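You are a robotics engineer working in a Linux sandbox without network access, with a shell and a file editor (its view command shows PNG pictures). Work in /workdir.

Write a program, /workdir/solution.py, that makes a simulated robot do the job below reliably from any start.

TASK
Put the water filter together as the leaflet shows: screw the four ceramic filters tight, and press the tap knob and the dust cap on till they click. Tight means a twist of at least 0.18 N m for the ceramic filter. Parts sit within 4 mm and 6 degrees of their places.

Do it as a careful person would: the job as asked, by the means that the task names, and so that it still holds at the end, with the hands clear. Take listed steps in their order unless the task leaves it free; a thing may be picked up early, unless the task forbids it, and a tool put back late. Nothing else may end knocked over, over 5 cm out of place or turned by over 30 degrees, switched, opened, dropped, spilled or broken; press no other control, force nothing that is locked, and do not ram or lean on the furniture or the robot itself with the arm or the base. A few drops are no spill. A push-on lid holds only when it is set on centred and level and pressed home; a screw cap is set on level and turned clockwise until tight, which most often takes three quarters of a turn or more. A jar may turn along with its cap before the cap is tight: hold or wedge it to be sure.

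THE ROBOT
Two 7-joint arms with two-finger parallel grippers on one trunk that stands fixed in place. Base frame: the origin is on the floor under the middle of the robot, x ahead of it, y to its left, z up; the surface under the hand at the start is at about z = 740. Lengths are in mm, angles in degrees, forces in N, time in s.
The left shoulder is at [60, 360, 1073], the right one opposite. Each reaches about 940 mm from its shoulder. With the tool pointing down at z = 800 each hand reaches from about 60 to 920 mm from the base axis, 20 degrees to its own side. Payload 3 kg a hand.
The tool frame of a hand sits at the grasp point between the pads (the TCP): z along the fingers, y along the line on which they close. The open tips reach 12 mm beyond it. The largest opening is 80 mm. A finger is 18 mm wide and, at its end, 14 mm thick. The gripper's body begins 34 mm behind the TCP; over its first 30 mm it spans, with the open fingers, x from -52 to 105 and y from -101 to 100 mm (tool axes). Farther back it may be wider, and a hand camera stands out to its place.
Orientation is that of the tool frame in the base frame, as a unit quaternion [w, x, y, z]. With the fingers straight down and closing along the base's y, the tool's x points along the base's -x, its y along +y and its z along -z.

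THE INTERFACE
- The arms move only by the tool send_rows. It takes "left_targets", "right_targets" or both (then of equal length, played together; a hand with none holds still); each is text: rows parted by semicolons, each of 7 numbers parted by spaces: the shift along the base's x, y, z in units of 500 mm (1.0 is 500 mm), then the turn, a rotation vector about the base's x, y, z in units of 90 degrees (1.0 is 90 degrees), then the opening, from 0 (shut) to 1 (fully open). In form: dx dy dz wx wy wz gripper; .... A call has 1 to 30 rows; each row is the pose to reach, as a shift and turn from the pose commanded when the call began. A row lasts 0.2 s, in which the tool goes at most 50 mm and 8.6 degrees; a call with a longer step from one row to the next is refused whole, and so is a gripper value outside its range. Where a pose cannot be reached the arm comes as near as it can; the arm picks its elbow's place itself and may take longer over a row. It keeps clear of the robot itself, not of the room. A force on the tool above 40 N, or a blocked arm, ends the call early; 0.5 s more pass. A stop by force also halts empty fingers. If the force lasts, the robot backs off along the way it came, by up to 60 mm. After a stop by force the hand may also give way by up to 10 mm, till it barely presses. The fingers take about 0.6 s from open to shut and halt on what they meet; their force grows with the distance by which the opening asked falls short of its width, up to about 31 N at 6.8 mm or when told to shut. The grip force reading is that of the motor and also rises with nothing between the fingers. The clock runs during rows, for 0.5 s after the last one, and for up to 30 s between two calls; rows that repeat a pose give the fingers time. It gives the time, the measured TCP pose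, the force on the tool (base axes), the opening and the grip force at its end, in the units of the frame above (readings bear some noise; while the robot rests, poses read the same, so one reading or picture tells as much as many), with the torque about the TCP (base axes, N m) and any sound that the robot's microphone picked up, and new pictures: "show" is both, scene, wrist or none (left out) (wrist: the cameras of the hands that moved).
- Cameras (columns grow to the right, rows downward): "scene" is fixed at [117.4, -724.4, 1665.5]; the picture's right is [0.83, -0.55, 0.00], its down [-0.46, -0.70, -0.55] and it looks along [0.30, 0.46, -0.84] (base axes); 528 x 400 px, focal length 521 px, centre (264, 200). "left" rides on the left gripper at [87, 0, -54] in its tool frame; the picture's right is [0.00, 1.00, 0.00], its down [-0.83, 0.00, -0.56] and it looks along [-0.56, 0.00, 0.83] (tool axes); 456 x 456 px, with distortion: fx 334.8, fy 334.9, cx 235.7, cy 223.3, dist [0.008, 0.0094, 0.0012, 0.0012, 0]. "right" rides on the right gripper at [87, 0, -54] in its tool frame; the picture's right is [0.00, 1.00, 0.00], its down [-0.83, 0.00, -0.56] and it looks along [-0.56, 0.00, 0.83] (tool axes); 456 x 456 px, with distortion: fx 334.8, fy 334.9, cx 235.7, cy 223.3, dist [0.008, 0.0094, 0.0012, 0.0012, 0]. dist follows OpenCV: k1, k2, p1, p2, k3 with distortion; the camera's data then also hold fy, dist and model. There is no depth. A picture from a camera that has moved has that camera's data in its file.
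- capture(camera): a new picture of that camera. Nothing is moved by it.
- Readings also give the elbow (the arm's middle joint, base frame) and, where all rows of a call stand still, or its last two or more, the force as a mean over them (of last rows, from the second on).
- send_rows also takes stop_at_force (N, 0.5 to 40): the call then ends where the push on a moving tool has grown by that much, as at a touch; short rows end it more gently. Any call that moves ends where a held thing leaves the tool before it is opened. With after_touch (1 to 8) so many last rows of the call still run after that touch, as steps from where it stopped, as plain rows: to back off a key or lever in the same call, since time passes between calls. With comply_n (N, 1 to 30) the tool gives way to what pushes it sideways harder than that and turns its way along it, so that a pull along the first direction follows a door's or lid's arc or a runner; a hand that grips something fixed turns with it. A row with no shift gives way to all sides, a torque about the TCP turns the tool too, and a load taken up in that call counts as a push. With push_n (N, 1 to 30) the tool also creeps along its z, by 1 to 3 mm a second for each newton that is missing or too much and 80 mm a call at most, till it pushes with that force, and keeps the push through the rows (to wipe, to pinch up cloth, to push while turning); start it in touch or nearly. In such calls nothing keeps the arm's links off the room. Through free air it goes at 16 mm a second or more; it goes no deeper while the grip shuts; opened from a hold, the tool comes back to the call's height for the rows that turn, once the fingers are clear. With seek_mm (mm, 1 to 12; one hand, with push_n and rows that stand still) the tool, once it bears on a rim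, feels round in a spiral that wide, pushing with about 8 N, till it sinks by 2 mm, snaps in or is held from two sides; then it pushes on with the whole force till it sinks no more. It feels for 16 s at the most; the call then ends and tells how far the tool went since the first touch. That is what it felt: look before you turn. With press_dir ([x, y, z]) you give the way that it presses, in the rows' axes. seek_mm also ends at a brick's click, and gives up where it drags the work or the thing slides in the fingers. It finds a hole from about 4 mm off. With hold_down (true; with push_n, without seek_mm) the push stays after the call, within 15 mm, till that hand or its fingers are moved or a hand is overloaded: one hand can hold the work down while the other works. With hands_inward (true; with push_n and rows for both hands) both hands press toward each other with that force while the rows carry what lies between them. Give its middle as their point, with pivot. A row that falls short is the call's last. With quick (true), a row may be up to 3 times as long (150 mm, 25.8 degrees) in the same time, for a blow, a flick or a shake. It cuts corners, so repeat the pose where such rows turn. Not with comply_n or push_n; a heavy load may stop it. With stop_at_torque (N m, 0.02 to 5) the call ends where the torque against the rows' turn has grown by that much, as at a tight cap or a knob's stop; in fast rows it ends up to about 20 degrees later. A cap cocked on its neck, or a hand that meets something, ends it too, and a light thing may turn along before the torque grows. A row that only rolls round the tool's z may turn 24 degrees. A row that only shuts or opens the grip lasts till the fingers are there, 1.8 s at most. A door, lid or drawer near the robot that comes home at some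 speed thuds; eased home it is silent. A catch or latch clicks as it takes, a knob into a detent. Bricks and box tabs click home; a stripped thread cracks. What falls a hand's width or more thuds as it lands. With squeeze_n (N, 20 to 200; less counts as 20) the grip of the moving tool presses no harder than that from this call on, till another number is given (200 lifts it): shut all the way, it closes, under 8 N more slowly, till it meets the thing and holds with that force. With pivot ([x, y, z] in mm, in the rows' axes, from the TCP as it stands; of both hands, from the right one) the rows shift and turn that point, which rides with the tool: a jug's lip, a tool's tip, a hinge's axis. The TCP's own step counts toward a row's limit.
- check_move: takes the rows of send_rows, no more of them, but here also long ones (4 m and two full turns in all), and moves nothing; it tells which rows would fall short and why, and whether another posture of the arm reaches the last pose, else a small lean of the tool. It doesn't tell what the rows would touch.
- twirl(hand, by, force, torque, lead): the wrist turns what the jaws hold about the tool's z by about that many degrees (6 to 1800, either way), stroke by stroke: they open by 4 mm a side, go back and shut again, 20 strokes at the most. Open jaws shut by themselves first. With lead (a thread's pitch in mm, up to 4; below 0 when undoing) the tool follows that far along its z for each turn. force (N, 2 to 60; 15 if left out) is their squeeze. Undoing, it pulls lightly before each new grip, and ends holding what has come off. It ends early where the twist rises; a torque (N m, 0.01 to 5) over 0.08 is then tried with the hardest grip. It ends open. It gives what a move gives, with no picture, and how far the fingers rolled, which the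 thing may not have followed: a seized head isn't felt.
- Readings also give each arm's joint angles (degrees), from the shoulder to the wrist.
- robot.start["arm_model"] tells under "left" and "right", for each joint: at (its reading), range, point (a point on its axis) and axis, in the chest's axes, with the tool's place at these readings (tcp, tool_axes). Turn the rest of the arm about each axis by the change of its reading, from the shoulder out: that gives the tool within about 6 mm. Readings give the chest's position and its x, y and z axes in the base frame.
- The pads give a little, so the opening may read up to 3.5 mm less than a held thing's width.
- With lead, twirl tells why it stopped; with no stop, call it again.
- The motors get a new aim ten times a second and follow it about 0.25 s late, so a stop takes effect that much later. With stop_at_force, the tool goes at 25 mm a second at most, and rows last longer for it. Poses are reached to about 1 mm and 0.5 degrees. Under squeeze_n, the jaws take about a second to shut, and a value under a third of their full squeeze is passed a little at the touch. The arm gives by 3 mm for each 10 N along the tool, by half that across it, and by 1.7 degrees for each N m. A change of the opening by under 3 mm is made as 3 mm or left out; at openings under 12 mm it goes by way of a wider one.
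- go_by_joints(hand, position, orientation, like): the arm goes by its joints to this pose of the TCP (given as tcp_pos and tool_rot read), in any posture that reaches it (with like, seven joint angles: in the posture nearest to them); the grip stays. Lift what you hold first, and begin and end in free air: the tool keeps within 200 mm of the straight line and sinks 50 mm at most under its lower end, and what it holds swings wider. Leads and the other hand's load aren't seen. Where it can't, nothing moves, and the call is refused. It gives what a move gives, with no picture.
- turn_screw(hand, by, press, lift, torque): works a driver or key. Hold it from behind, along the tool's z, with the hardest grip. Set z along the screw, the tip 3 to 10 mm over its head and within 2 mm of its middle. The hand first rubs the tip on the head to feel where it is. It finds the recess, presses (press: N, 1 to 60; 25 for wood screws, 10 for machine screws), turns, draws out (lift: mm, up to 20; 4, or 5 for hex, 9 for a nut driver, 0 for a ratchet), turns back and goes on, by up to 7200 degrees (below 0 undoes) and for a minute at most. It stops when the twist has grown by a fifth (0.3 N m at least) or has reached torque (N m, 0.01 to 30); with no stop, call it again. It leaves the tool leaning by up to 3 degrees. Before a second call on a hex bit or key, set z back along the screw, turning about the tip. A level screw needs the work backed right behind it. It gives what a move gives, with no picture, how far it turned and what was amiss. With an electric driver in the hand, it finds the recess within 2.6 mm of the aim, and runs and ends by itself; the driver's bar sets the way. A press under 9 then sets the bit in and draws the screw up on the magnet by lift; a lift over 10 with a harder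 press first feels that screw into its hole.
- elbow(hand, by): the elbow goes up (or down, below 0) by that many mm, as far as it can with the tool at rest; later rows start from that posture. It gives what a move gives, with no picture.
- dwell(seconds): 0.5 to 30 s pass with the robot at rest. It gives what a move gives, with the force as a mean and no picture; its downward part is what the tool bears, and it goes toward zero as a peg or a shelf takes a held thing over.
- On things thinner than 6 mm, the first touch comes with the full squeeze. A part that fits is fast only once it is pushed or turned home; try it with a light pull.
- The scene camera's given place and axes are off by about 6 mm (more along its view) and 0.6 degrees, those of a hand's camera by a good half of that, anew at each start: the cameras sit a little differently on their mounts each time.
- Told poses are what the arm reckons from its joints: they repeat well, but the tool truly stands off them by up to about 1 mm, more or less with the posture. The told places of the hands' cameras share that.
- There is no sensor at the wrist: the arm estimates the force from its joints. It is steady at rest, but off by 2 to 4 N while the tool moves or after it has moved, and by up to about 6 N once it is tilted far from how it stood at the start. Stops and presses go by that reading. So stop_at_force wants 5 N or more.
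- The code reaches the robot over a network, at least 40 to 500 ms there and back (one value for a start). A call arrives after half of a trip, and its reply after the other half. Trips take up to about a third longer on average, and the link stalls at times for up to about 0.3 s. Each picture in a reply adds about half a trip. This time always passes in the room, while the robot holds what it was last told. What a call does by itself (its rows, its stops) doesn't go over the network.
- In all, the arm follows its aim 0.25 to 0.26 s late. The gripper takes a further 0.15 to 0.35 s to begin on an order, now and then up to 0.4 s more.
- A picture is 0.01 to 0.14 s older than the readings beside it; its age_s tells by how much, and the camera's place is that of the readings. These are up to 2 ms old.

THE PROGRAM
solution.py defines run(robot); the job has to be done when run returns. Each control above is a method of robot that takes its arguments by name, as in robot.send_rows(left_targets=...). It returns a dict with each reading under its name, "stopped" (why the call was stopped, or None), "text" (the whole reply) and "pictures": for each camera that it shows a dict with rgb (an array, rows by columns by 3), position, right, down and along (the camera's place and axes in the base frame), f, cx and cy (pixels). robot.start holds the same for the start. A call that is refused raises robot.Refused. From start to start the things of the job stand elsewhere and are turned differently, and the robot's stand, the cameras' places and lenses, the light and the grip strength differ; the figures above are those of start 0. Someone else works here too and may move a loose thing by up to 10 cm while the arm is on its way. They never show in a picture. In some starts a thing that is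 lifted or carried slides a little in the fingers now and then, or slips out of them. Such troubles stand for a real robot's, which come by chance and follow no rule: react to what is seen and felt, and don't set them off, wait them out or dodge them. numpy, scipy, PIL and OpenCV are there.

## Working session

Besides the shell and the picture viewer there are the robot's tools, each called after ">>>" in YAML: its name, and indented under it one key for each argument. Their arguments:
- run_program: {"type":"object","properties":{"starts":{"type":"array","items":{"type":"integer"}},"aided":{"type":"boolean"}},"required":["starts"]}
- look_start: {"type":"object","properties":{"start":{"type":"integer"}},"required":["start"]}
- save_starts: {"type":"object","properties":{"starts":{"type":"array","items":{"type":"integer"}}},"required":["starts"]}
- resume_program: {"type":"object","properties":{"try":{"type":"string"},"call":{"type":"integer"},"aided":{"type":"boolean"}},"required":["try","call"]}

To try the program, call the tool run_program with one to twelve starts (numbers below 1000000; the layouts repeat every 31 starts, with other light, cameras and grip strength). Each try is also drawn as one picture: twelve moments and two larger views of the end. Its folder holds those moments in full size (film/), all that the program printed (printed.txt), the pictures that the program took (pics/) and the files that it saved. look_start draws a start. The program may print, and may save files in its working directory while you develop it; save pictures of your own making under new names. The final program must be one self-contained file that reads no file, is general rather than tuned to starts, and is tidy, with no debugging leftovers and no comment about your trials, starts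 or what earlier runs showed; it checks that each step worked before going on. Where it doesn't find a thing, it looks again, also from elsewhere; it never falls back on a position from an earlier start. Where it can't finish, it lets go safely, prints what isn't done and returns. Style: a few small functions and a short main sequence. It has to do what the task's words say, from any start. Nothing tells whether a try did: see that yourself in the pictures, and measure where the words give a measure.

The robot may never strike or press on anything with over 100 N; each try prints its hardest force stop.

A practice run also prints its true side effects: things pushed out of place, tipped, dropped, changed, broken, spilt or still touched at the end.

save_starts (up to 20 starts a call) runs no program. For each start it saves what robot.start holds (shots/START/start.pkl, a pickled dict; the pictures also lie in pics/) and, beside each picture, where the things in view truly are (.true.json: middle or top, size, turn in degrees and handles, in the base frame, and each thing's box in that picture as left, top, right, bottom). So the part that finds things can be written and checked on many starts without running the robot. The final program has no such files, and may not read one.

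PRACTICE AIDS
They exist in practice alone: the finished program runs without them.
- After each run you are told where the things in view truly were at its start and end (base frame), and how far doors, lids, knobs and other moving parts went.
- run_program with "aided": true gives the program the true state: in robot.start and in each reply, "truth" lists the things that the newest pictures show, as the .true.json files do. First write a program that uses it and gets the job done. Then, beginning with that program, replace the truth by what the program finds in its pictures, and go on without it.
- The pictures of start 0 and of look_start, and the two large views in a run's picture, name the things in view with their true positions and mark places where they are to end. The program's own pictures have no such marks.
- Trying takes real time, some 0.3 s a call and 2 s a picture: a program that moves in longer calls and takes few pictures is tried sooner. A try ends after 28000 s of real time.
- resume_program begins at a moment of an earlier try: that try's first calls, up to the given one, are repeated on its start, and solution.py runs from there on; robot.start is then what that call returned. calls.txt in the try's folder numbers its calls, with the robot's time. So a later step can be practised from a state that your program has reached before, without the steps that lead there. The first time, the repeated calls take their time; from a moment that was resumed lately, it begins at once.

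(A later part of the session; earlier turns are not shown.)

```bash
cd /workdir; cat src/a_head.py src/b_parts.py src/c_vision.py
```

```text
"""Assembles the water filter in the order of its leaflet. Lengths are in mm, poses are 4x4 matrices."""
import collections
import contextlib
import itertools
import re
from functools import cached_property

import cv2
import numpy as np
from numpy.linalg import inv as inverse
from scipy import ndimage
from scipy.spatial.transform import Rotation

TABLE, MAT = 740.0, 749.0
X, Y, Z = np.eye(3)


class Trouble(Exception):
    """A step did not work out."""


class Refusal(Trouble):
    """The robot would not make a move."""


# ---------------------------------------------------------------- poses

def unit(v):
    return v / (np.linalg.norm(v, axis=-1, keepdims=True) + 1e-12)


def turn(axis, degrees):
    return Rotation.from_rotvec(np.multiply(axis, degrees), degrees=True).as_matrix()


def pose(position=(0, 0, 0), rotation=np.eye(3)):
    T = np.eye(4)
    T[:3, :3], T[:3, 3] = rotation, position
    return T


def carry(T, points):
    return np.asarray(points, float) @ T[:3, :3].T + T[:3, 3]


def moved(T, shift, degrees=(0, 0, 0)):
    """T shifted along the base's axes and turned about its own origin."""
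    return pose(T[:3, 3] + shift, turn(degrees, 1) @ T[:3, :3])


def difference(A, B):
    """The shift and the turn (a rotation vector in degrees) that lead from A to B."""
    return np.r_[B[:3, 3] - A[:3, 3], Rotation.from_matrix(B[:3, :3] @ A[:3, :3].T).as_rotvec(degrees=True)]


def angle(u, v):
    return np.degrees(np.arctan2(np.linalg.norm(np.cross(u, v)), np.dot(u, v)))


def aligning(u, v):
    """The shortest rotation that takes direction u to direction v."""
    return turn(unit(np.cross(u, v) + 1e-9 * X), angle(u, v))


def heading(v):
    return np.degrees(np.arctan2(v[1], v[0]))


# ---------------------------------------------------------------- the parts

# Middle and reach of each colour in log(red / green), log(blue / green) and brightness.
COLOURS = {"pale": (0.01, -0.07, 200, 0.13, 0.16, 155), "black": (-0.02, -0.03, 20, 0.17, 0.17, 50),
           "red": (0.9, -0.2, 80, 0.55, 0.4, 200), "blue": (-0.5, 0.35, 80, 0.42, 0.23, 200),
           "yellow": (0.12, -0.95, 80, 0.25, 0.5, 200), "brown": (0.15, -0.28, 70, 0.13, 0.17, 100),
           "tint": (-0.26, 0.05, 110, 0.19, 0.12, 200), "green": (-0.25, -0.18, 80, 0.16, 0.13, 200)}


class Shape:
    """Solids of revolution with parallel axes. A solid is (x, y, profile); a profile runs
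    anticlockwise through corners (radius, height, colour of the face that follows)."""

    def __init__(self, *solids, clear=False):
        self.solids, self.clear, self.fields, self.colours = solids, clear, [], []
        faces, rings = [], []
        for x, y, profile in solids:
            corners = np.array([corner[:2] for corner in profile], float)
            normals = unit(np.roll(corners, -1, 0) - corners)[:, ::-1] * [1, -1]
            for i, (r, h, colour) in enumerate(profile):
                r1, h1 = corners[(i + 1) % len(corners)]
                if r or r1:
                    faces.append([x, y, r, h, r1, h1, *normals[i]])
                    self.colours.append(list(COLOURS).index(colour) if colour else -1)
                if r:
                    rings.append([x, y, r, h, *normals[i], *normals[i - 1]])
            inside = np.zeros((400, 220), np.uint8)
            cv2.fillPoly(inside, [np.round(corners + [0, 120]).astype(np.int32)], 1)
            field = ndimage.distance_transform_edt(1 - inside) - ndimage.distance_transform_edt(inside) + inside
            self.fields.append((x, y, field))
        self.faces, self.rings = np.array(faces), np.array(rings)
        self.radius, self.height = self.rings[:, 2].max(), self.rings[:, 3].max()
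        self.skin, self.normals, face = self.on_faces(max(4, self.radius / 8))
        self.telling = list(set(self.colours) - {-1, 0}) or [0]
        self.colours = np.array(self.colours)[face]

    @staticmethod
    def around(rows, angles):
        """Points and normals for rows of (x, y, radius, height, normal's radial and axial part)."""
        x, y, r, h, radial, axial = rows.T
        c, s = np.cos(angles), np.sin(angles)
        return np.c_[x + r * c, y + r * s, h], np.c_[radial * c, radial * s, axial]

    @staticmethod
    def spread(counts):
        """For so many samples on each item: the item's index and the sample's place in 0..1."""
        index = np.repeat(np.arange(len(counts)), counts)
        return index, (np.arange(len(index)) - (np.cumsum(counts) - counts)[index] + 0.5) / counts[index]

    def along_faces(self, step):
        f = self.faces
        index, part = self.spread(np.maximum(np.linalg.norm(f[:, 4:6] - f[:, 2:4], axis=1) // step, 1).astype(int))
        f = f[index]
        return np.c_[f[:, :2], f[:, 2:4] + part[:, None] * (f[:, 4:6] - f[:, 2:4]), f[:, 6:]], index

    def on_faces(self, step):
        """Points all over the surface, with their normals and the faces that they lie on."""
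        rows, face = self.along_faces(step)
        index, part = self.spread(np.maximum(6.3 * rows[:, 2] // step, 3).astype(int))
        return *self.around(rows[index], 2 * np.pi * part), face[index]

    def outline(self, eye, step):
        """Points, tangents, normals and weights of the rims and of the silhouette as seen from eye."""
        index, part = self.spread(np.maximum(6.3 * self.rings[:, 2] // step, 8).astype(int))
        rims, after = self.around(self.rings[index, :6], 2 * np.pi * part)
        before = self.around(self.rings[index][:, [0, 1, 2, 3, 6, 7]], 2 * np.pi * part)[1]
        crease = (before * (eye - rims)).sum(1) * (after * (eye - rims)).sum(1) > 0
        rim_tangents = np.c_[-np.sin(2 * np.pi * part), np.cos(2 * np.pi * part), 0 * part]
        rows = self.along_faces(step)[0]
        rows = rows[rows[:, 4] > 0.05]
        away = eye[:2] - rows[:, :2]
        cosine = (rows[:, 2] - rows[:, 5] * (eye[2] - rows[:, 3]) / rows[:, 4]) / (np.linalg.norm(away, axis=1) + 1e-6)
        rows, away, cosine = (a[np.abs(cosine) < 1] for a in (rows, away, cosine))
        angles = (np.arctan2(away[:, 1], away[:, 0]) + np.outer([-1, 1], np.arccos(cosine))).ravel()
        sides, side_normals = self.around(np.tile(rows, (2, 1)), angles)
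        side_tangents = np.cross(side_normals, np.c_[-np.sin(angles), np.cos(angles), 0 * angles])
        return (np.r_[rims, sides], np.r_[rim_tangents, side_tangents], np.r_[unit(before + after), side_normals],
                np.r_[np.where(crease, 0.4 - 0.4 * (before * after).sum(1), 1), np.ones(len(sides))])

    def hides(self, points, eye):
        """Whether the shape lies between each point and the eye."""
        hidden = np.zeros(len(points), bool)
        rays = eye - points
        middle = [0, 0, self.height / 2] - points
        near = np.linalg.norm(np.cross(unit(rays), middle), axis=1) < 1.2 * np.hypot(self.radius, self.height / 2)
        if self.clear or not near.any():
            return hidden
        x, y, r0, h0, r1, h1 = self.faces[:, :6].T
        ox, oy, oh = points[near, :1] - x, points[near, 1:2] - y, points[near, 2:] - h0
        dx, dy, dh = rays[near, :1], rays[near, 1:2], rays[near, 2:] + 1e-9
        flat = h0 == h1
        rise, spread = np.where(flat, 1, h1 - h0), np.where(flat, r1 - r0, 1)
        r, dr = r0 + oh * (r1 - r0) / rise, dh * (r1 - r0) / rise
        a, b, c = dx * dx + dy * dy - dr * dr + 1e-9, ox * dx + oy * dy - r * dr, ox * ox + oy * oy - r * r
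        root = b * b - a * c
        t = np.where(flat, -oh / dh, (np.array([-1, 1])[:, None, None] * np.sqrt(np.abs(root)) - b) / a)
        part = np.where(flat, (np.hypot(ox + t * dx, oy + t * dy) - r0) / spread, (oh + t * dh) / rise)
        hidden[near] = ((flat | (root > 0)) & (part >= 0) & (part <= 1) & (t > 0) & (t < 1)).any((0, 2))
        return hidden

    def lowest(self, rotation):
        """The height of the lowest point when the shape is turned so about its origin."""
        return (self.rings[:, [0, 1, 3]] @ rotation[2] - self.rings[:, 2] * np.hypot(*rotation[2, :2])).min()

    def distance(self, points):
        found = np.inf
        for x, y, field in self.fields:
            row = np.clip(points[..., 2] + 120.5, 0, 399).astype(int)
            column = np.minimum(np.hypot(points[..., 0] - x, points[..., 1] - y) + 0.5, 219).astype(int)
            found = np.minimum(found, field[row, column])
        return found


def solid(colour, *corners, at=(0, 0)):
    """A solid of one colour; a corner that names a colour changes it from there on."""
    profile = []
    for r, h, *name in corners:
        colour = name[0] if name else colour
        profile.append((r, h, colour))
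    return *at, profile


def cartridge(colour, nub):
    return Shape(solid(colour, (0, 0), (19.9, 0), (19.9, 55), (15, 59), (9, 59, nub), (9, 79), (8, 80), (0, 80)))


STUDS = [(30, 30), (-30, 30), (-30, -30), (30, -30)]
TAP, SOCKETS = (98, 0), {"black": (0, -32), "beige": (0, 32)}
SOCKET = (21.3, 50), (26.3, 50), (26.3, 70), (22.3, 70)
SHAPES = {
    "tank": Shape(solid("blue", (0, 0), (75, 0), (75, 44, None), (75, 140), (71.7, 140), (71.7, 50, "pale"), (0, 50)),
                  solid("pale", (0, 56), (13, 56), (13, 84), (9.5, 84), (8, 60), (0, 60), at=TAP),
                  solid("black", *SOCKET, at=SOCKETS["black"]), solid("brown", *SOCKET, at=SOCKETS["beige"])),
    "knob": Shape(solid("pale", (0, 0), (6.3, 0), (7.2, 3), (7.2, 20, "red"), (12.8, 20), (12.8, 32), (11, 34), (0, 34))),
    "black": cartridge("black", "black"),
    "beige": cartridge("brown", "brown"),
    "plate": Shape(solid("blue", (0, 0), (71, 0), (71, 7), (79.2, 7), (79.2, 22.6), (76, 22.6), (76, 11), (6.9, 11),
                         (6.9, 41), (0, 41)),
                   *[solid("pale", (0, 11), (5, 11), (5, 31), (4, 32), (0, 32), at=stud) for stud in STUDS]),
    "washer": Shape(solid("red", (6.7, 0), (14.9, 0), (14.9, 8), (6.7, 8))),
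    "filter": Shape(solid("pale", (0, 16), (5.5, 16), (7.3, 0), (18.9, 0), (18.9, 11.5), (18.4, 56.5), (14, 62.5),
                          (12.8, 62.5), (12.8, 78.3), (11.1, 80), (0, 80))),
    "clear": Shape(solid("tint", (71.8, 0), (74.9, 0), (74.9, 98), (71.8, 98)), clear=True),
    "lid": Shape(solid("blue", (23.2, 0), (71, 0), (71, 7), (78, 7), (78, 11), (27, 11), (27, 27), (23.2, 27))),
    "cup": Shape(solid("pale", (0, 0), (20.3, 0), (21, 14), (27, 14), (27, 27), (19.3, 27), (17.4, 4), (0, 4))),
    "plug": Shape(solid("yellow", (0, 0), (14.5, 0), (16.5, 2), (16.5, 33), (14.5, 35), (0, 35))),
    "cap": Shape(solid("black", (0, 14), (18, 14), (18, 0), (27, 0), (27, 17), (24, 20), (0, 20))),
}


class Part:
    def __init__(self, kind, T, shape=None):
        self.kind, self.shape, self.T, self.detours = kind, shape or SHAPES[kind], T, 0

    @property
    def axis(self):
        return self.T[:3, 2]

    @property
    def middle(self):
        return carry(self.T, [0, 0, self.shape.height / 2])

    def hides(self, points, eye):
        back = inverse(self.T)
        return self.shape.hides(carry(back, points), carry(back, eye))

    def distance(self, points):
        return self.shape.distance(carry(inverse(self.T), points))


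def joined(parts):
    """The shape of upright parts taken together, in the frame of the first."""
    return Shape(*[(x + dx, y + dy, [(r, h + z, colour) for r, h, colour in profile])
                   for part in parts for x, y, z in carry(inverse(parts[0].T), [part.T[:3, 3]])
                   for dx, dy, profile in part.shape.solids], clear=parts[0].shape.clear)


class Block:
    """A box with the given half sizes about the origin of T, and a margin to be kept round it."""

    def __init__(self, T, half, margin=0):
        self.T, self.half, self.margin = T, np.array(half), margin

    def hides(self, points, eye):
        points, eye = carry(inverse(self.T), points), carry(inverse(self.T), eye)
        crossings = (np.array([-self.half, self.half])[:, None] - points) / (eye - points + 1e-9)
        return np.maximum(crossings.min(0).max(1), 0) < np.minimum(crossings.max(0).min(1), 1)

    def distance(self, points):
        beyond = np.abs(carry(inverse(self.T), points)) - self.half
        return np.linalg.norm(np.maximum(beyond, 0), axis=-1) + np.minimum(beyond.max(-1), 0) - self.margin

# ---------------------------------------------------------------- seeing

# In the frame of a hand's camera as it should sit: the TCP, and the point midway between the two pads.
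TCP, PADS = np.array([0, 42.2, 92.7]), np.array([0, 39.1, 92.2])
PAD_SPACING = 88


def box_corners(xs, ys, zs):
    return np.array(list(itertools.product(xs, ys, zs)), float)


def camera_pose(picture):
    axes = np.transpose([picture["right"], picture["down"], picture["along"]])
    return pose(picture["position"], Rotation.from_matrix(axes).as_matrix())


def some(count, *arrays):
    """At most so many rows of the arrays, evenly picked."""
    picked = np.unique(np.linspace(0, len(arrays[0]) - 1, min(count, len(arrays[0]))).astype(int))
    return [array[picked] for array in arrays]


def sectors(directions):
    """Which of eight directions in the picture each of these is nearest to."""
    return np.round(np.arctan2(directions[:, 1], directions[:, 0]) * 8 / np.pi).astype(int) % 8


class Camera:
    """A hand's camera: where it sees the pads, how it is tilted on its mount, and the gains that give
    the bright table its usual colour."""

    def __init__(self, picture):
        pixels = picture["rgb"].reshape(-1, 3).astype(float)
        bright = pixels[pixels.sum(1) >= np.percentile(pixels.sum(1), 75)]
        self.pads, self.tilt, self.gains = PADS, np.zeros(3), np.float32([167, 165, 152] / np.median(bright, axis=0))

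    def find_pads(self, views):
        """Finds the black pads of the wide open fingers, which all the views show in the same place."""
        brightness = np.percentile([view.image.mean(2) for view in views], 75, axis=0)
        slopes = (np.dstack(np.indices(brightness.shape)[::-1]) - views[0].centre) / views[0].focal
        found = []
        for x, y, z in PADS + np.outer([-0.5, 0.5], PAD_SPACING * X):
            near = np.linalg.norm(slopes - (x / z, y / z), axis=2) < 0.22
            labels = ndimage.label(near & (brightness < 1.8 * np.percentile(brightness[near], 12)))[0]
            found.append(slopes[ndimage.binary_fill_holes(labels == np.bincount(labels[labels > 0]).argmax())].mean(0))
        self.pads = np.r_[np.mean(found, axis=0), 1] * PAD_SPACING / np.linalg.norm(found[1] - found[0])


class View:
    """A picture from a hand's camera, freed of distortion and colour cast."""

    def __init__(self, picture, camera, tool, opening):
        self.camera, self.told = camera, camera_pose(picture)
        self.focal = np.array([picture["f"], picture.get("fy", picture["f"])])
        self.centre = np.array([picture["cx"], picture["cy"]])
        lens = np.array([[self.focal[0], 0, self.centre[0]], [0, self.focal[1], self.centre[1]], [0, 0, 1]])
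        self.size = picture["rgb"].shape[1::-1]
        maps = cv2.initUndistortRectifyMap(lens, np.array(picture.get("dist", [0] * 5), float), None, lens, self.size, cv2.CV_32F)
        sharp = cv2.remap(picture["rgb"] * camera.gains, *maps, cv2.INTER_CUBIC, borderMode=cv2.BORDER_REPLICATE)
        self.image = cv2.GaussianBlur(np.maximum(sharp, 0), (0, 0), 0.6)
        self.free = np.zeros(self.size[::-1], np.uint8)
        self.free[4:-4, 4:-4] = 1
        for side in (-1, 1):
            tip = box_corners((-11, 11), side * (opening / 2 + np.array([-1.5, 16])), (-11, 14))
            root = box_corners((-12, 12), side * (opening / 2 + np.array([5, 29])), (-40, -22))
            corners = self.project(carry(tool, np.r_[tip, root]))
            cv2.fillConvexPoly(self.free, cv2.convexHull(corners.round().astype(np.int32)), 0)

    @property
    def axes(self):
        return self.told[:3, :3] @ turn(self.camera.tilt, 1)

    @property
    def eye(self):
        return carry(self.told, PADS) - self.axes @ self.camera.pads

    @cached_property
    def colours(self):
        """For each colour, how well each pixel matches it."""
        smooth = cv2.GaussianBlur(self.image, (0, 0), 1.2)
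        red, green, blue = np.moveaxis(np.log(smooth + 8), 2, 0)
        values = np.dstack([red - green, blue - green, smooth.mean(2)])
        return np.float16([1 / (1 + (((values - c[:3]) / c[3:]) ** 2).sum(2) ** 4) for c in np.float32(list(COLOURS.values()))])

    @cached_property
    def nearby_edges(self):
        """For each of eight directions, whether an edge across it lies near each pixel."""
        smooth = cv2.GaussianBlur(self.image, (0, 0), 0.9)
        down, right = np.gradient(smooth, axis=(0, 1))
        slopes = np.array([np.linalg.norm(np.cos(a) * right + np.sin(a) * down, axis=2) for a in np.arange(8) * np.pi / 8])
        strength = np.clip(slopes / (smooth.mean(2) + 40) / 0.05 - 0.3, 0, 1) * (slopes / (slopes.max(0) + 1e-6)) ** 6
        near = np.array([cv2.blur(cv2.dilate(np.float32(layer), np.ones((3, 3))), (3, 3)) for layer in strength])
        return np.float16(np.maximum(near - 0.5 * np.roll(near, 4, 0), 0))

    def hints(self, shape, points):
        """Whether a telling colour of the shape and an edge are seen within its radius of each point."""
        reach = shape.radius * self.focal[0] / np.linalg.norm(points - self.eye, axis=1) + 3
        marks = self.colours[shape.telling].max(0) > 0.6, self.nearby_edges.max(0) > 0.5
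        return np.all([cv2.distanceTransform(np.uint8(~mark), cv2.DIST_L2, 3)[self.cells(points)] < reach for mark in marks], axis=0)

    def project(self, points):
        local = (points - self.eye) @ self.axes
        return local[..., :2] / np.maximum(local[..., 2:], 1) * self.focal + self.centre

    def rays(self, pixels):
        return unit(np.c_[(pixels - self.centre) / self.focal, np.ones(len(pixels))]) @ self.axes.T

    def cells(self, points):
        """The rows and columns at which the points are seen."""
        column, row = np.moveaxis(np.clip(self.project(points) + 0.5, 0, np.subtract(self.size, 1)).astype(int), -1, 0)
        return row, column

    def sees(self, points, things):
        seen = self.free[self.cells(points)] > 0
        for thing in things:
            seen[seen] = ~thing.hides(points[seen], self.eye)
        return seen

    def outline(self, part, step):
        """The part's outline, as far as it does not hide it itself: points, the directions across it
        in the picture, and weights."""
        eye = carry(inverse(part.T), self.eye)
        points, tangents, normals, weights = part.shape.outline(eye, step)
        seen = ~part.shape.hides(points + 0.15 * normals, eye)
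        points, ahead = carry(part.T, (points + 0.02 * normals)[seen]), carry(part.T, (points + 0.02 * normals + 0.1 * tangents)[seen])
        return points, unit(self.project(ahead) - self.project(points))[:, ::-1] * [1, -1], weights[seen]

    def skin(self, part, count):
        """Points of the part's surface that face the camera, and their colours' numbers."""
        shape, eye = part.shape, carry(inverse(part.T), self.eye)
        facing = ((unit(eye - shape.skin) * shape.normals).sum(1) > 0.4) & (shape.colours >= 0)
        points, colours = some(3 * count, (shape.skin + 0.3 * shape.normals)[facing], shape.colours[facing])
        seen = ~shape.hides(points, eye)
        return some(count, carry(part.T, points[seen]), colours[seen])

    def edges(self, part, others, window):
        """For the part's visible outline: its points, their directions across it in the picture, the
        offsets to the nearest clear edge along these, the points' weights and those edges' strength."""
        step = np.clip(np.linalg.norm(part.middle - self.eye) / 100, 1.2, 4) * (1.5 if part.shape.radius > 50 else 1)
        points, across, weights = self.outline(part, step)
        seen = self.sees(points + unit(self.eye - points), others)
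        points, across, weights = points[seen], across[seen], weights[seen]
        if not len(points):
            return points, across, *np.zeros((3, 0))
        pixels, along = self.project(points), across[:, ::-1] * [1, -1]
        offsets = np.arange(-window - 1, window + 1.1, 0.5)
        lines = [np.float32(pixels[:, None] + side * along[:, None] + offsets[:, None] * across[:, None]) for side in (-1.3, 0, 1.3)]
        profile = sum(cv2.remap(self.image, line, None, cv2.INTER_CUBIC) for line in lines) / 3
        slope = np.linalg.norm(profile[:, 2:] - profile[:, :-2], axis=2)
        left, middle, right = slope[:, :-2], slope[:, 1:-1], slope[:, 2:]
        contrast = middle / (profile[:, 2:-2].mean(2) + 40)
        strength = np.clip(contrast / 0.08 - 0.25, 0, 1) * (middle >= np.maximum(left, right))
        merit = (strength + np.minimum(contrast, 0.4) * (strength > 0)) * np.exp(-(offsets[2:-2] / window) ** 2)
        best = np.arange(len(points)), merit.argmax(1)
        fraction = 0.25 * (left[best] - right[best]) / np.minimum(left[best] - 2 * middle[best] + right[best], -1e-6)
        return points, across, offsets[2:-2][best[1]] + np.clip(fraction, -0.5, 0.5), weights, strength[best]


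def fit(part, frame, slack, views, others, windows, guess=np.zeros(6), calibrate=False):
    """Moves the part, first by the guess, then till its outline lies on the pictures' edges. slack tells how far it
    is expected to shift along and turn about the frame's axes. With calibrate, the camera's tilt is fitted too.
    The part may look a little stouter or slimmer than its shape."""
    start, camera = inverse(frame) @ part.T, views[0].camera
    slack, state = np.r_[slack, 0.4, 0.4, 0.4, 0.01], np.r_[guess, camera.tilt * calibrate, 0]
    part.T = frame @ moved(pose(), state[:3], state[3:6]) @ start
    for window in windows:
        rows, offsets, weights = [], [], []
        for view in views:
            points, across, offset, weight, strength = view.edges(part, others, window)
            local, pull = (points - view.eye) @ view.axes, across * view.focal
            pull = np.c_[pull, -(pull * local[:, :2]).sum(1) / local[:, 2]] / local[:, 2:]
            lever, in_frame = carry(inverse(frame), points) - state[:3], pull @ view.axes.T @ frame[:3, :3]
            stouter = (carry(inverse(part.T), points) * (pull @ view.axes.T @ part.T[:3, :3]))[:, :2].sum(1)
            rows.append(np.c_[in_frame, np.radians(np.c_[np.cross(lever, in_frame), np.cross(pull, local - camera.pads) * calibrate]), stouter])
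            offsets.append(offset)
            weights.append(weight * strength)
        J, offset, weight = np.concatenate(rows), np.concatenate(offsets), np.concatenate(weights)
        change = np.zeros(10)
        for width in (1, 0.6, 0.4, 0.3, 0.3):
            trust = 0.6 * weight / max(1, window / 3) ** 2 / (1 + ((J @ change - offset) / (width * window)) ** 2) ** 2
            change = np.linalg.solve(J.T * trust @ J + np.diag(slack ** -2.0), J.T @ (trust * offset) - state / slack ** 2)
        state[:9] += change[:9]
        part.T = frame @ moved(pose(), state[:3], state[3:6]) @ start
        if calibrate:
            camera.tilt = state[6:9].copy()


def agreement(part, views, others=()):
    """The share of the part's visible outline that lies on edges."""
    offset, weight, strength = np.concatenate([view.edges(part, others, 1.5)[2:] for view in views], axis=1)
    return (weight * strength * np.exp(-offset ** 2)).sum() / (weight.sum() + 8)


def grade(part, views, others=()):
    """The agreement, less if the part lacks its colours. Close views don't count for these, as the hand shades them."""
    matches = []
    for view in views:
        if np.linalg.norm(view.eye - part.middle) > 230:
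            points, colours = view.skin(part, 60)
            matches.append(view.colours[colours, *view.cells(points)][view.sees(points, others)])
    colour = np.concatenate([*matches, np.zeros(3)]).mean() if matches else 1
    return agreement(part, views, others) * min(1, colour / 0.7)


def refine(part, views, others, frame, likely, slack, wide, tries=8, margin=0.06):
    """Fits the part near its likely pose, and more widely round its present one in case that fits better by
    the margin. Gives the grade."""
    start, results, chance = part.T, [], np.random.default_rng(0)
    for attempt in range(2 + tries):
        part.T, room = (likely, slack) if attempt < 2 else (start, wide)
        guess = chance.normal(size=6) * room * (0.7 if attempt > 3 else 0)
        fit(part, frame, room, views, others, ((3, 2, 1.5, 1.5), (8, 5, 3, 2, 1.5))[attempt % 2], guess)
        results.append((grade(part, views, others) - margin * (attempt > 1), part.T))
        best, part.T = max(results, key=lambda result: result[0])
        if attempt and (best > 0.8 - margin or best < 0.08 and attempt > 2):
            break
    return best


def track(part, views, others, pivot, shift, yaw):
    """Finds an upright part again that may have slid by up to shift and turned about the pivot by up to yaw.
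    Gives the agreement."""
    shifts, outlines, matches, results = box_corners(*[np.arange(-shift, shift + 1, 1.5)] * 2, [0]), [], [], []
    for view in views:
        points, across, weights = view.outline(part, 4)
        seen = view.sees(points + unit(view.eye - points), others)
        outlines.append(some(250, points[seen], sectors(across[seen]), weights[seen]))
    for degrees in range(-yaw, yaw + 1, 2):
        change, match = moved(pivot, 0, degrees * Z) @ inverse(pivot), np.zeros(len(shifts))
        for view, (points, directions, weights) in zip(views, outlines):
            cells = view.cells(carry(change, points) + shifts[:, None])
            match += (view.nearby_edges[directions, *cells] * weights * view.free[cells]).sum(1)
        matches.append((match.max(), pose(shifts[match.argmax()]) @ change))
    start = part.T
    for change in [np.eye(4)] + [change for _, change in sorted(matches, key=lambda entry: -entry[0])[:3]]:
        part.T = change @ start
        fit(part, change @ pivot, [0.2 + shift / 6] * 2 + [1.5, 0.01, 0.01, 0.01 + yaw / 6], views, others, (5, 3, 2, 1.5))
        results.append((agreement(part, views, others), part.T))
    best, part.T = max(results, key=lambda result: result[0] + 0.04 * (result is results[0]))
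    return best


def rough_grades(part, shifts, views, seen):
    """A quick grade for the part moved by each of the shifts; seen tells for each view which of them it shows."""
    edge, outline, match, skin = np.zeros((4, len(shifts)))
    for view, shown in zip(views, seen):
        shown = shown & (edge * match >= 0.13 * outline * skin - 8)
        if not shown.any():
            continue
        points, across, weights = some(48, *view.outline(part, max(5, part.shape.radius / 4)))
        cells = view.cells(points + shifts[shown, None])
        weights = weights * view.free[cells]
        edge[shown] += (view.nearby_edges[sectors(across), *cells] * weights).sum(1)
        outline[shown] += weights.sum(1)
        points, colours = view.skin(part, 14)
        cells = view.cells(points + shifts[shown, None])
        match[shown] += (view.colours[colours, *cells] * view.free[cells]).sum(1)
        skin[shown] += view.free[cells].sum(1)
    return edge / (outline + 20) * match / (skin + 6)
```

```bash
cd /workdir; cat src/d_arm.py src/e_scene.py
```

```text
# ---------------------------------------------------------------- the arms

def spheres(radius, xs, ys, zs):
    return [(x, y, z, radius) for x in xs for y in ys for z in zs]


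DOWN = np.diag([-1.0, 1.0, -1.0])
FINGER = np.array(spheres(3, (-6, 0, 6), (3, 7, 11), (9, 3, -3, -8)) + [(0, 12, -15, 9), (0, 17, -23, 9), (0, 17, -30, 10)])
PALM = np.array(spheres(10, (-9, 9), np.linspace(-91, 91, 15), (-44,)) + spheres(22, (0,), np.linspace(-80, 80, 9), (-62, -85))
                + spheres(11, (-41,), (-7, 7), (-51, -62, -73)) + spheres(46, (0,), (0,), (-145, -185, -225))
                + [(90, 0, -61, 23), (65, 0, -73, 10), (45, 0, -83, 10), (0, -65, -122, 28), (0, 80, -112, 20)])


def hand_spheres(opening):
    finger = FINGER + [0, opening / 2, 0, 0]
    return np.r_[finger, finger * [1, -1, 1, 1], PALM]


def placed(poses, balls):
    """The spheres (x, y, z, radius), carried by each of the poses."""
    centres = balls[:, :3] @ poses[:, :3, :3].transpose(0, 2, 1) + poses[:, None, :3, 3]
    return np.dstack([centres, np.broadcast_to(balls[:, 3], centres.shape[:2])])


class Linkage:
    """Kinematics of one arm, for many postures (joint angles in degrees) at once."""
    REST, EASY = np.array([10, 5, 0, 115, 0, 60, -45]), np.array([90, 70, 60, 70, 90, 80, 200])

    def __init__(self, start, side):
        model, chest = start["arm_model"][side], pose(start["chest position"], np.transpose(start["chest axes"]))
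        self.zero, (self.low, self.high) = np.array(model["at"]), np.transpose(model["range"])
        self.points, self.axes = carry(chest, model["point"]), unit(model["axis"] @ chest[:3, :3].T)
        self.tool = chest @ pose(model["tcp"], Rotation.from_matrix(np.transpose(model["tool_axes"])).as_matrix())

    def forward(self, q):
        T, points, axes = np.tile(np.eye(4), (len(q), 1, 1)), [], []
        for point, axis, change in zip(self.points, self.axes, (q - self.zero).T):
            points.append(T[:, :3, :3] @ point + T[:, :3, 3])
            axes.append(T[:, :3, :3] @ axis)
            T[:, :3, :3] = T[:, :3, :3] @ turn(np.outer(change, axis), 1)
            T[:, :3, 3] = points[-1] - T[:, :3, :3] @ point
        return T @ self.tool, np.stack(points, 1), np.stack(axes, 1)

    def overrun(self, q):
        """How far, in tens of degrees, each joint is into the last stretch before a limit."""
        return (np.maximum(q - self.high + 25, 0) + np.minimum(q - self.low - 25, 0)) / 10

    def strain(self, q):
        straight, flipped = np.maximum(60 - q[:, 3], 0) / 15, np.maximum(np.abs(q[:, 4]) - 80, 0) / 15
        return (((q - self.REST) / self.EASY) ** 2 + self.overrun(q) ** 2).sum(1) + straight ** 2 + flipped ** 2

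    def solve(self, goals, q, relax=0, steps=14):
        """Postures near q that reach the goals, and whether they do. The first steps also relax the posture."""
        for step in range(relax + steps):
            T, points, axes = self.forward(q)
            spin = Rotation.from_matrix(goals[:, :3, :3] @ T[:, :3, :3].transpose(0, 2, 1)).as_rotvec()
            error = np.c_[(goals[:, :3, 3] - T[:, :3, 3]) / 300, spin][:, :, None]
            J = np.dstack([np.cross(axes, T[:, None, :3, 3] - points) / 300, axes]).transpose(0, 2, 1)
            pull = -0.04 * (step < relax) * (100 * (q - self.REST) / self.EASY ** 2 + 2 * self.overrun(q))[:, :, None]
            share = J.transpose(0, 2, 1) / (1 + self.overrun(q) ** 4)[:, :, None]
            change = (pull + share @ np.linalg.solve(J @ share + 5e-4 * np.eye(6), error - J @ pull))[:, :, 0]
            change *= np.minimum(1, 0.5 / (np.abs(change).max(1, keepdims=True) + 1e-9))
            q = np.clip(q + np.degrees(change), self.low + 6, self.high - 6)
        return q, np.linalg.norm(error[:, :, 0], axis=1) < 3e-3

    def postures(self, goals):
        """For each goal, several postures that reach it, and their strain (infinite where none does)."""
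        seeds = np.array([[15, 15, j3, 115, j5, 50, j7] for j3, j5 in ((0, 0), (20, -80), (-20, 80)) for j7 in (-130, 40)])
        q, reached = self.solve(np.repeat(goals, len(seeds), 0), np.tile(seeds, (len(goals), 1)), relax=24, steps=8)
        return q.reshape(len(goals), -1, 7), np.where(reached, self.strain(q), np.inf).reshape(len(goals), -1)

    def spheres(self, q):
        """Spheres that cover the forearm and the wrist."""
        _, points, axes = self.forward(q)
        elbow, wrist, across = points[:, 3], points[:, 4], axes[:, 5]
        centres = [elbow + (wrist - elbow) * part for part in (0, 0.25, 0.5, 0.75)]
        centres += [wrist + across * 70, wrist - across * 25, wrist + across * 60 + (elbow - wrist) * 0.25]
        return np.dstack([np.stack(centres, 1), np.tile([80, 75, 65, 55, 58, 58, 55], (len(q), 1))])

# ---------------------------------------------------------------- the scene

COUNTS = {"plate": 1, "lid": 1, "clear": 1, "filter": 4, "black": 1, "beige": 1, "cap": 1, "cup": 1, "plug": 1, "knob": 1, "washer": 4}
FLOORS = {"tank": 50, "plate": 11, "lid": 11}
LEAFLET_LINES = np.linspace(-203, 203, 5)  # the upright lines between its pictures


def gaps(balls, things):
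    """The distance of each sphere (x, y, z, radius) from the nearest of the things."""
    found = np.full(balls.shape[:-1], 99.0)
    for thing in things:
        found = np.minimum(found, thing.distance(balls[..., :3]) - balls[..., 3])
    return found


def grid(step, low=(180, -750), high=(950, 750)):
    return np.stack(np.meshgrid(*[np.arange(a, b, step) for a, b in zip(low, high)], indexing="ij"), -1).astype(float)


def find_mat(views):
    """The green mat, as a block."""
    places = np.insert(grid(3), 2, MAT, axis=2)
    green = sum(view.colours[-1][view.cells(places)] * view.free[view.cells(places)] for view in views)
    seen = sum(view.free[view.cells(places)] for view in views)
    labels, count = ndimage.label(ndimage.binary_opening(green > 0.45 * seen, iterations=2))
    large = np.bincount(labels.ravel())[labels] * (labels > 0) > 500
    if not large.any():
        raise Trouble("the mat was not found")
    middle, size, yaw = cv2.minAreaRect(np.float32(places[large, :2]))
    return Block(pose([*middle, TABLE], turn(Z, yaw)), [size[0] / 2 + 1, size[1] / 2 + 1, MAT - TABLE])


def feature_points(views):
    """Points in space where features that match between two views meet."""
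    sift, matcher, found = cv2.SIFT_create(contrastThreshold=0.02), cv2.BFMatcher(), []
    features = [sift.detectAndCompute(np.uint8(view.image.mean(2).clip(0, 255)), view.free) for view in views]
    for (a, (keys_a, marks_a)), (b, (keys_b, marks_b)) in itertools.combinations(zip(views, features), 2):
        if min(len(keys_a), len(keys_b)) < 2:
            continue
        pairs = [(keys_a[best.queryIdx].pt, keys_b[best.trainIdx].pt)
                 for best, second in matcher.knnMatch(marks_a, marks_b, k=2) if best.distance < 0.8 * second.distance]
        pixels = np.reshape(pairs, (-1, 2, 2))
        ray_a, ray_b, base = a.rays(pixels[:, 0]), b.rays(pixels[:, 1]), b.eye - a.eye
        normal = np.cross(ray_a, ray_b)
        length = (np.cross(base, ray_b) * normal).sum(1) / ((normal ** 2).sum(1) + 1e-9)
        good = (np.abs(unit(normal) @ base) < 3) & (np.linalg.norm(normal, axis=1) > 0.15) & (length > 80) & (length < 900)
        found.extend(a.eye + (length[:, None] * ray_a)[good])
    return np.reshape(found, (-1, 3))


def find_leaflet(views, mat):
    """The leaflet's leaning board with the room behind it, as a list of at most one block."""
    points = feature_points(views)
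    points = points[(points[:, 2] > MAT + 10) & (mat.distance(points * [1, 1, 0] + TABLE * Z) > 10)]
    best, chance = points[:0], np.random.default_rng(0)
    for _ in range(1500 * (len(points) > 20)):
        a, b, c = points[chance.choice(len(points), 3, replace=False)]
        normal = unit(np.cross(b - a, c - a))
        near = np.abs((points - a) @ normal) < 4
        if 0.2 < abs(normal[2]) < 0.75 and near.sum() > len(best):
            best = points[near]
    if len(best) < 20:
        return []
    normal = np.linalg.svd(best - best.mean(0), full_matrices=False)[2][2]
    normal *= np.sign(normal[2])
    sideways = unit(np.cross(Z, normal))
    frame = pose(best.mean(0), np.c_[sideways, np.cross(normal, sideways), normal])
    foot, across = (TABLE - frame[2, 3]) / frame[2, 1], np.arange(-400, 400, 2)
    places = carry(frame, box_corners(across, foot + np.arange(20, 160, 4), [0]).reshape(len(across), -1, 3))
    shown = [view.free[view.cells(places)] for view in views]
    lines = sum(seen * ndimage.convolve1d(np.log(view.image[view.cells(places)].mean(2) + 20), [1, 0, -2, 0, 1], axis=0)
                for view, seen in zip(views, shown)) / (sum(shown) + 0.5)
    lines = ndimage.maximum_filter1d(np.median(lines, axis=1), 3)
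    grid_lines = sum(np.interp(across + offset, across, lines) for offset in LEAFLET_LINES)
    covered = (np.abs(carry(inverse(frame), best)[:, 0] - across[:, None]) < LEAFLET_LINES[-1] + 10).sum(1)
    middle = across[np.argmax(grid_lines * covered ** 2.0)]
    return [Block(frame @ pose([middle, foot + 140, -98]), [LEAFLET_LINES[-1] + 22, 180, 100])]


def attitudes(kind):
    """The ways in which a part of this kind may rest."""
    upright = [turn(Z, yaw) for yaw in {"tank": range(0, 360, 20), "plate": range(0, 90, 15)}.get(kind, [0])]
    lying = [turn(Z, yaw) @ turn(Y, 90) for yaw in range(0, 360, 15)]
    return upright + lying * (kind in ("knob", "black", "beige", "filter", "plug"))


def resting(kind, rotation, place):
    """The pose of a part that rests with its middle above that place."""
    shape = SHAPES[kind]
    return pose([*(place - rotation @ Z * shape.height / 2)[:2], place[2] - shape.lowest(rotation)], rotation)


class Scene:
    """What is known of the table: the mat, the leaflet, the stack that is built so far and the loose parts."""

    def __init__(self):
        self.mat, self.stack, self.loose = Block(pose([550, 0, TABLE]), [1, 1, 1]), [], []
        self.mishaps, self.flaws = 0, []
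        self.fixtures = [Block(pose([600, 0, TABLE]), [400, 800, 200])]  # all the room that is not yet seen

    @property
    def ground(self):
        return [self.mat, Block(pose([600, 0, TABLE - 50]), [2000, 2000, 50])]

    def things(self, *without):
        return [thing for thing in self.fixtures + self.stack + self.loose if thing not in without]

    def floor(self, places):
        """The points under these places (x, y) on which something would come to rest."""
        points = np.insert(places, 2, MAT - 1, axis=1)
        points[:, 2] = np.where(self.mat.distance(points) < 0, MAT, TABLE)
        for part in self.stack:
            if part.kind in FLOORS:
                points[np.linalg.norm(places - part.middle[:2], axis=1) < 72, 2] = part.T[2, 3] + FLOORS[part.kind]
        return points

    def guesses(self, kind, views, count):
        """The best rough matches for a part of this kind."""
        shape, found, best = SHAPES[kind], [], []
        places = self.floor(grid(4 if shape.radius < 50 else 6).reshape(-1, 2))
        places = places[np.all(np.abs(places - self.mat.T[:3, 3]) < np.abs(self.mat.T[:3, :3]) @ self.mat.half + (110, 260, 999), axis=1)]
        middles = places + Z * min(shape.radius, shape.height / 2)
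        seen = np.array([view.sees(middles, self.things()) for view in views])
        likely = sum(shown * view.hints(shape, middles) for view, shown in zip(views, seen)) > 0.6 * seen.sum(0)
        places, seen = places[likely], seen[:, likely]
        tiles = np.unique(places // (160, 160, 40), axis=0, return_inverse=True)[1]
        for tile in np.unique(tiles):
            inside = tiles == tile
            middle = places[inside].mean(0)
            useful = np.argsort(-seen[:, inside].mean(1) * [1 + unit(view.eye - middle)[2] for view in views])[:4]
            for rotation in attitudes(kind):
                grades = rough_grades(Part(kind, resting(kind, rotation, middle)), places[inside] - middle,
                                      [views[i] for i in useful], seen[useful][:, inside])
                found += [(grades[i], places[inside][i], rotation) for i in np.argsort(-grades)[:12] if grades[i] > 0.07]
        for _, place, rotation in sorted(found, key=lambda guess: -guess[0]):
            part = Part(kind, resting(kind, rotation, place))
            if len(best) < count and all(np.linalg.norm(part.middle - other.middle) > 25 or part.axis @ other.axis < 0 for other in best):
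                best.append(part)
        return best

    def leaning(self, part, rotation):
        """The pose in which a part comes to rest across the mat's edge, if on the flat it is turned so."""
        poses = []
        for axis, lean in itertools.product(self.mat.T[:3, :2].T, range(-30, 31)):
            T = resting(part.kind, turn(axis, lean) @ rotation, np.r_[part.middle[:2], TABLE])
            points = carry(T, part.shape.skin)
            over = self.mat.distance(points * [1, 1, 0] + (MAT - 1) * Z) < 0
            poses.append(moved(T, np.max(MAT - points[over, 2], initial=0) * Z))
        return min(poses, key=lambda T: carry(T, part.shape.height / 2 * Z)[2])

    def settle(self, part, views, snap=True):
        """Fits a roughly known part to the views, most likely lying or standing flat. Gives its grade.
        With snap, it is then set right down on the floor."""
        floor = self.floor(np.r_[[part.middle], part.middle + 1.2 * (carry(part.T, part.shape.skin) - part.middle)][:, :2])
        level = np.sign(part.axis[2]) * Z if abs(part.axis[2]) > 0.7 else unit(part.axis * [1, 1, 0])
        flat = resting(part.kind, aligning(part.axis, level) @ part.T[:3, :3], floor[0])
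        uneven, slope = np.ptp(floor[:, 2]) > 0, 7 if max(part.shape.radius, part.shape.height) > 50 else 22
        others, wide = self.things(part), [4, 4, 4, slope, slope, 8]
        score = refine(part, views, others, pose(part.middle), flat, [4, 4, 0.4 if snap else 1, 0.1, 0.1, 8], wide, 8 if uneven else 3)
        if uneven and score < 0.7 and floor[0, 2] <= MAT:
            tilted = Part(part.kind, self.leaning(part, flat[:3, :3]))
            second = refine(tilted, views, others, pose(tilted.middle), tilted.T, [3, 3, 1.5, 2, 2, 8], wide, 3)
            score, part.T = (second, tilted.T) if second > score + 0.04 else (score, part.T)
        sunk = floor[:, 2].min() - part.T[2, 3] - part.shape.lowest(part.T[:3, :3])
        if snap and -3 < sunk < 5:
            part.T = moved(part.T, sunk * Z)
        return score

    def has_room(self, part, found):
        """Whether the part overlaps neither the known things nor those just found."""
        skin = carry(part.T, part.shape.skin)
        return (all((thing.distance(skin) < -2).mean() < 0.05 for thing in self.things() + found)
                and all(np.linalg.norm(other.middle - part.middle) > 6 for other in self.loose + self.stack + found if other.kind == part.kind))

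    def showing(self, part, views):
        """The nearest of the views that show most of the part."""
        points = some(30, carry(part.T, part.shape.skin + 2 * part.shape.normals))[0]
        shown = [view for view in views if view.sees(points, self.things(part)).mean() > 0.6]
        return sorted(shown, key=lambda view: np.linalg.norm(view.eye - part.middle))[:4]

    def search(self, kind, views, count, hunches=()):
        """Up to so many parts of this kind that the views show and that are not yet known, the best first."""
        graded, found = [], []
        for part in self.guesses(kind, views, 2 * count + 3) + [part for part in hunches if part.kind == kind]:
            if near := self.showing(part, views):
                graded.append((self.settle(part, near), part))
        for score, part in sorted(graded, key=lambda entry: -entry[0]):
            if score > (0.2 if kind == "tank" else 0.33) and self.has_room(part, found):
                found.append(part)
        return found[:count]

    def move_stack(self, part, T):
        """Moves the whole stack so that this part of it has the pose T."""
        change = T @ inverse(part.T)
        for member in self.stack:
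            member.T = change @ member.T

    def locate(self, base, views, *held):
        """Measures where the stack stands, by one of its parts and those on top of it. Tells whether they were seen."""
        members = [part for part in self.stack[self.stack.index(base):] if part.shape.clear == base.shape.clear]
        seen = Part(base.kind, base.T, joined(members))
        score = track(seen, views, self.things(*members) + list(held), base.T, 12, 16 * (base.kind in ("tank", "plate")))
        log("base", base.kind, score, difference(base.T, seen.T).round(1))
        if score > 0.3:
            self.move_stack(base, seen.T)
        return score > 0.3

    def find_tank(self, views):
        """Looks for the tank anywhere in the views; what is built on it goes with it."""
        known, self.stack = self.stack, []
        found = self.search("tank", views, 1)
        self.stack = known or found
        if not found:
            raise Trouble("the tank was not found")
        self.move_stack(self.stack[0], pose([*found[0].T[:2, 3], MAT], turn(Z, heading(found[0].T[:, 0]))))

    def update(self, views, hunches=()):
        """Forgets the loose parts that the views don't bear out, and looks in them for all that are missing."""
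        base = [part for part in self.stack if part.kind in FLOORS][-1]
        if (near := self.showing(base, views)) and not self.locate(base, near):
            self.find_tank(views)
        for part in self.loose[:]:
            if (near := self.showing(part, views)) and self.settle(part, near) < 0.35:
                self.loose.remove(part)
        for kind, count in COUNTS.items():
            if missing := count - sum(part.kind == kind for part in self.stack + self.loose):
                self.loose += self.search(kind, views, missing, hunches)
```

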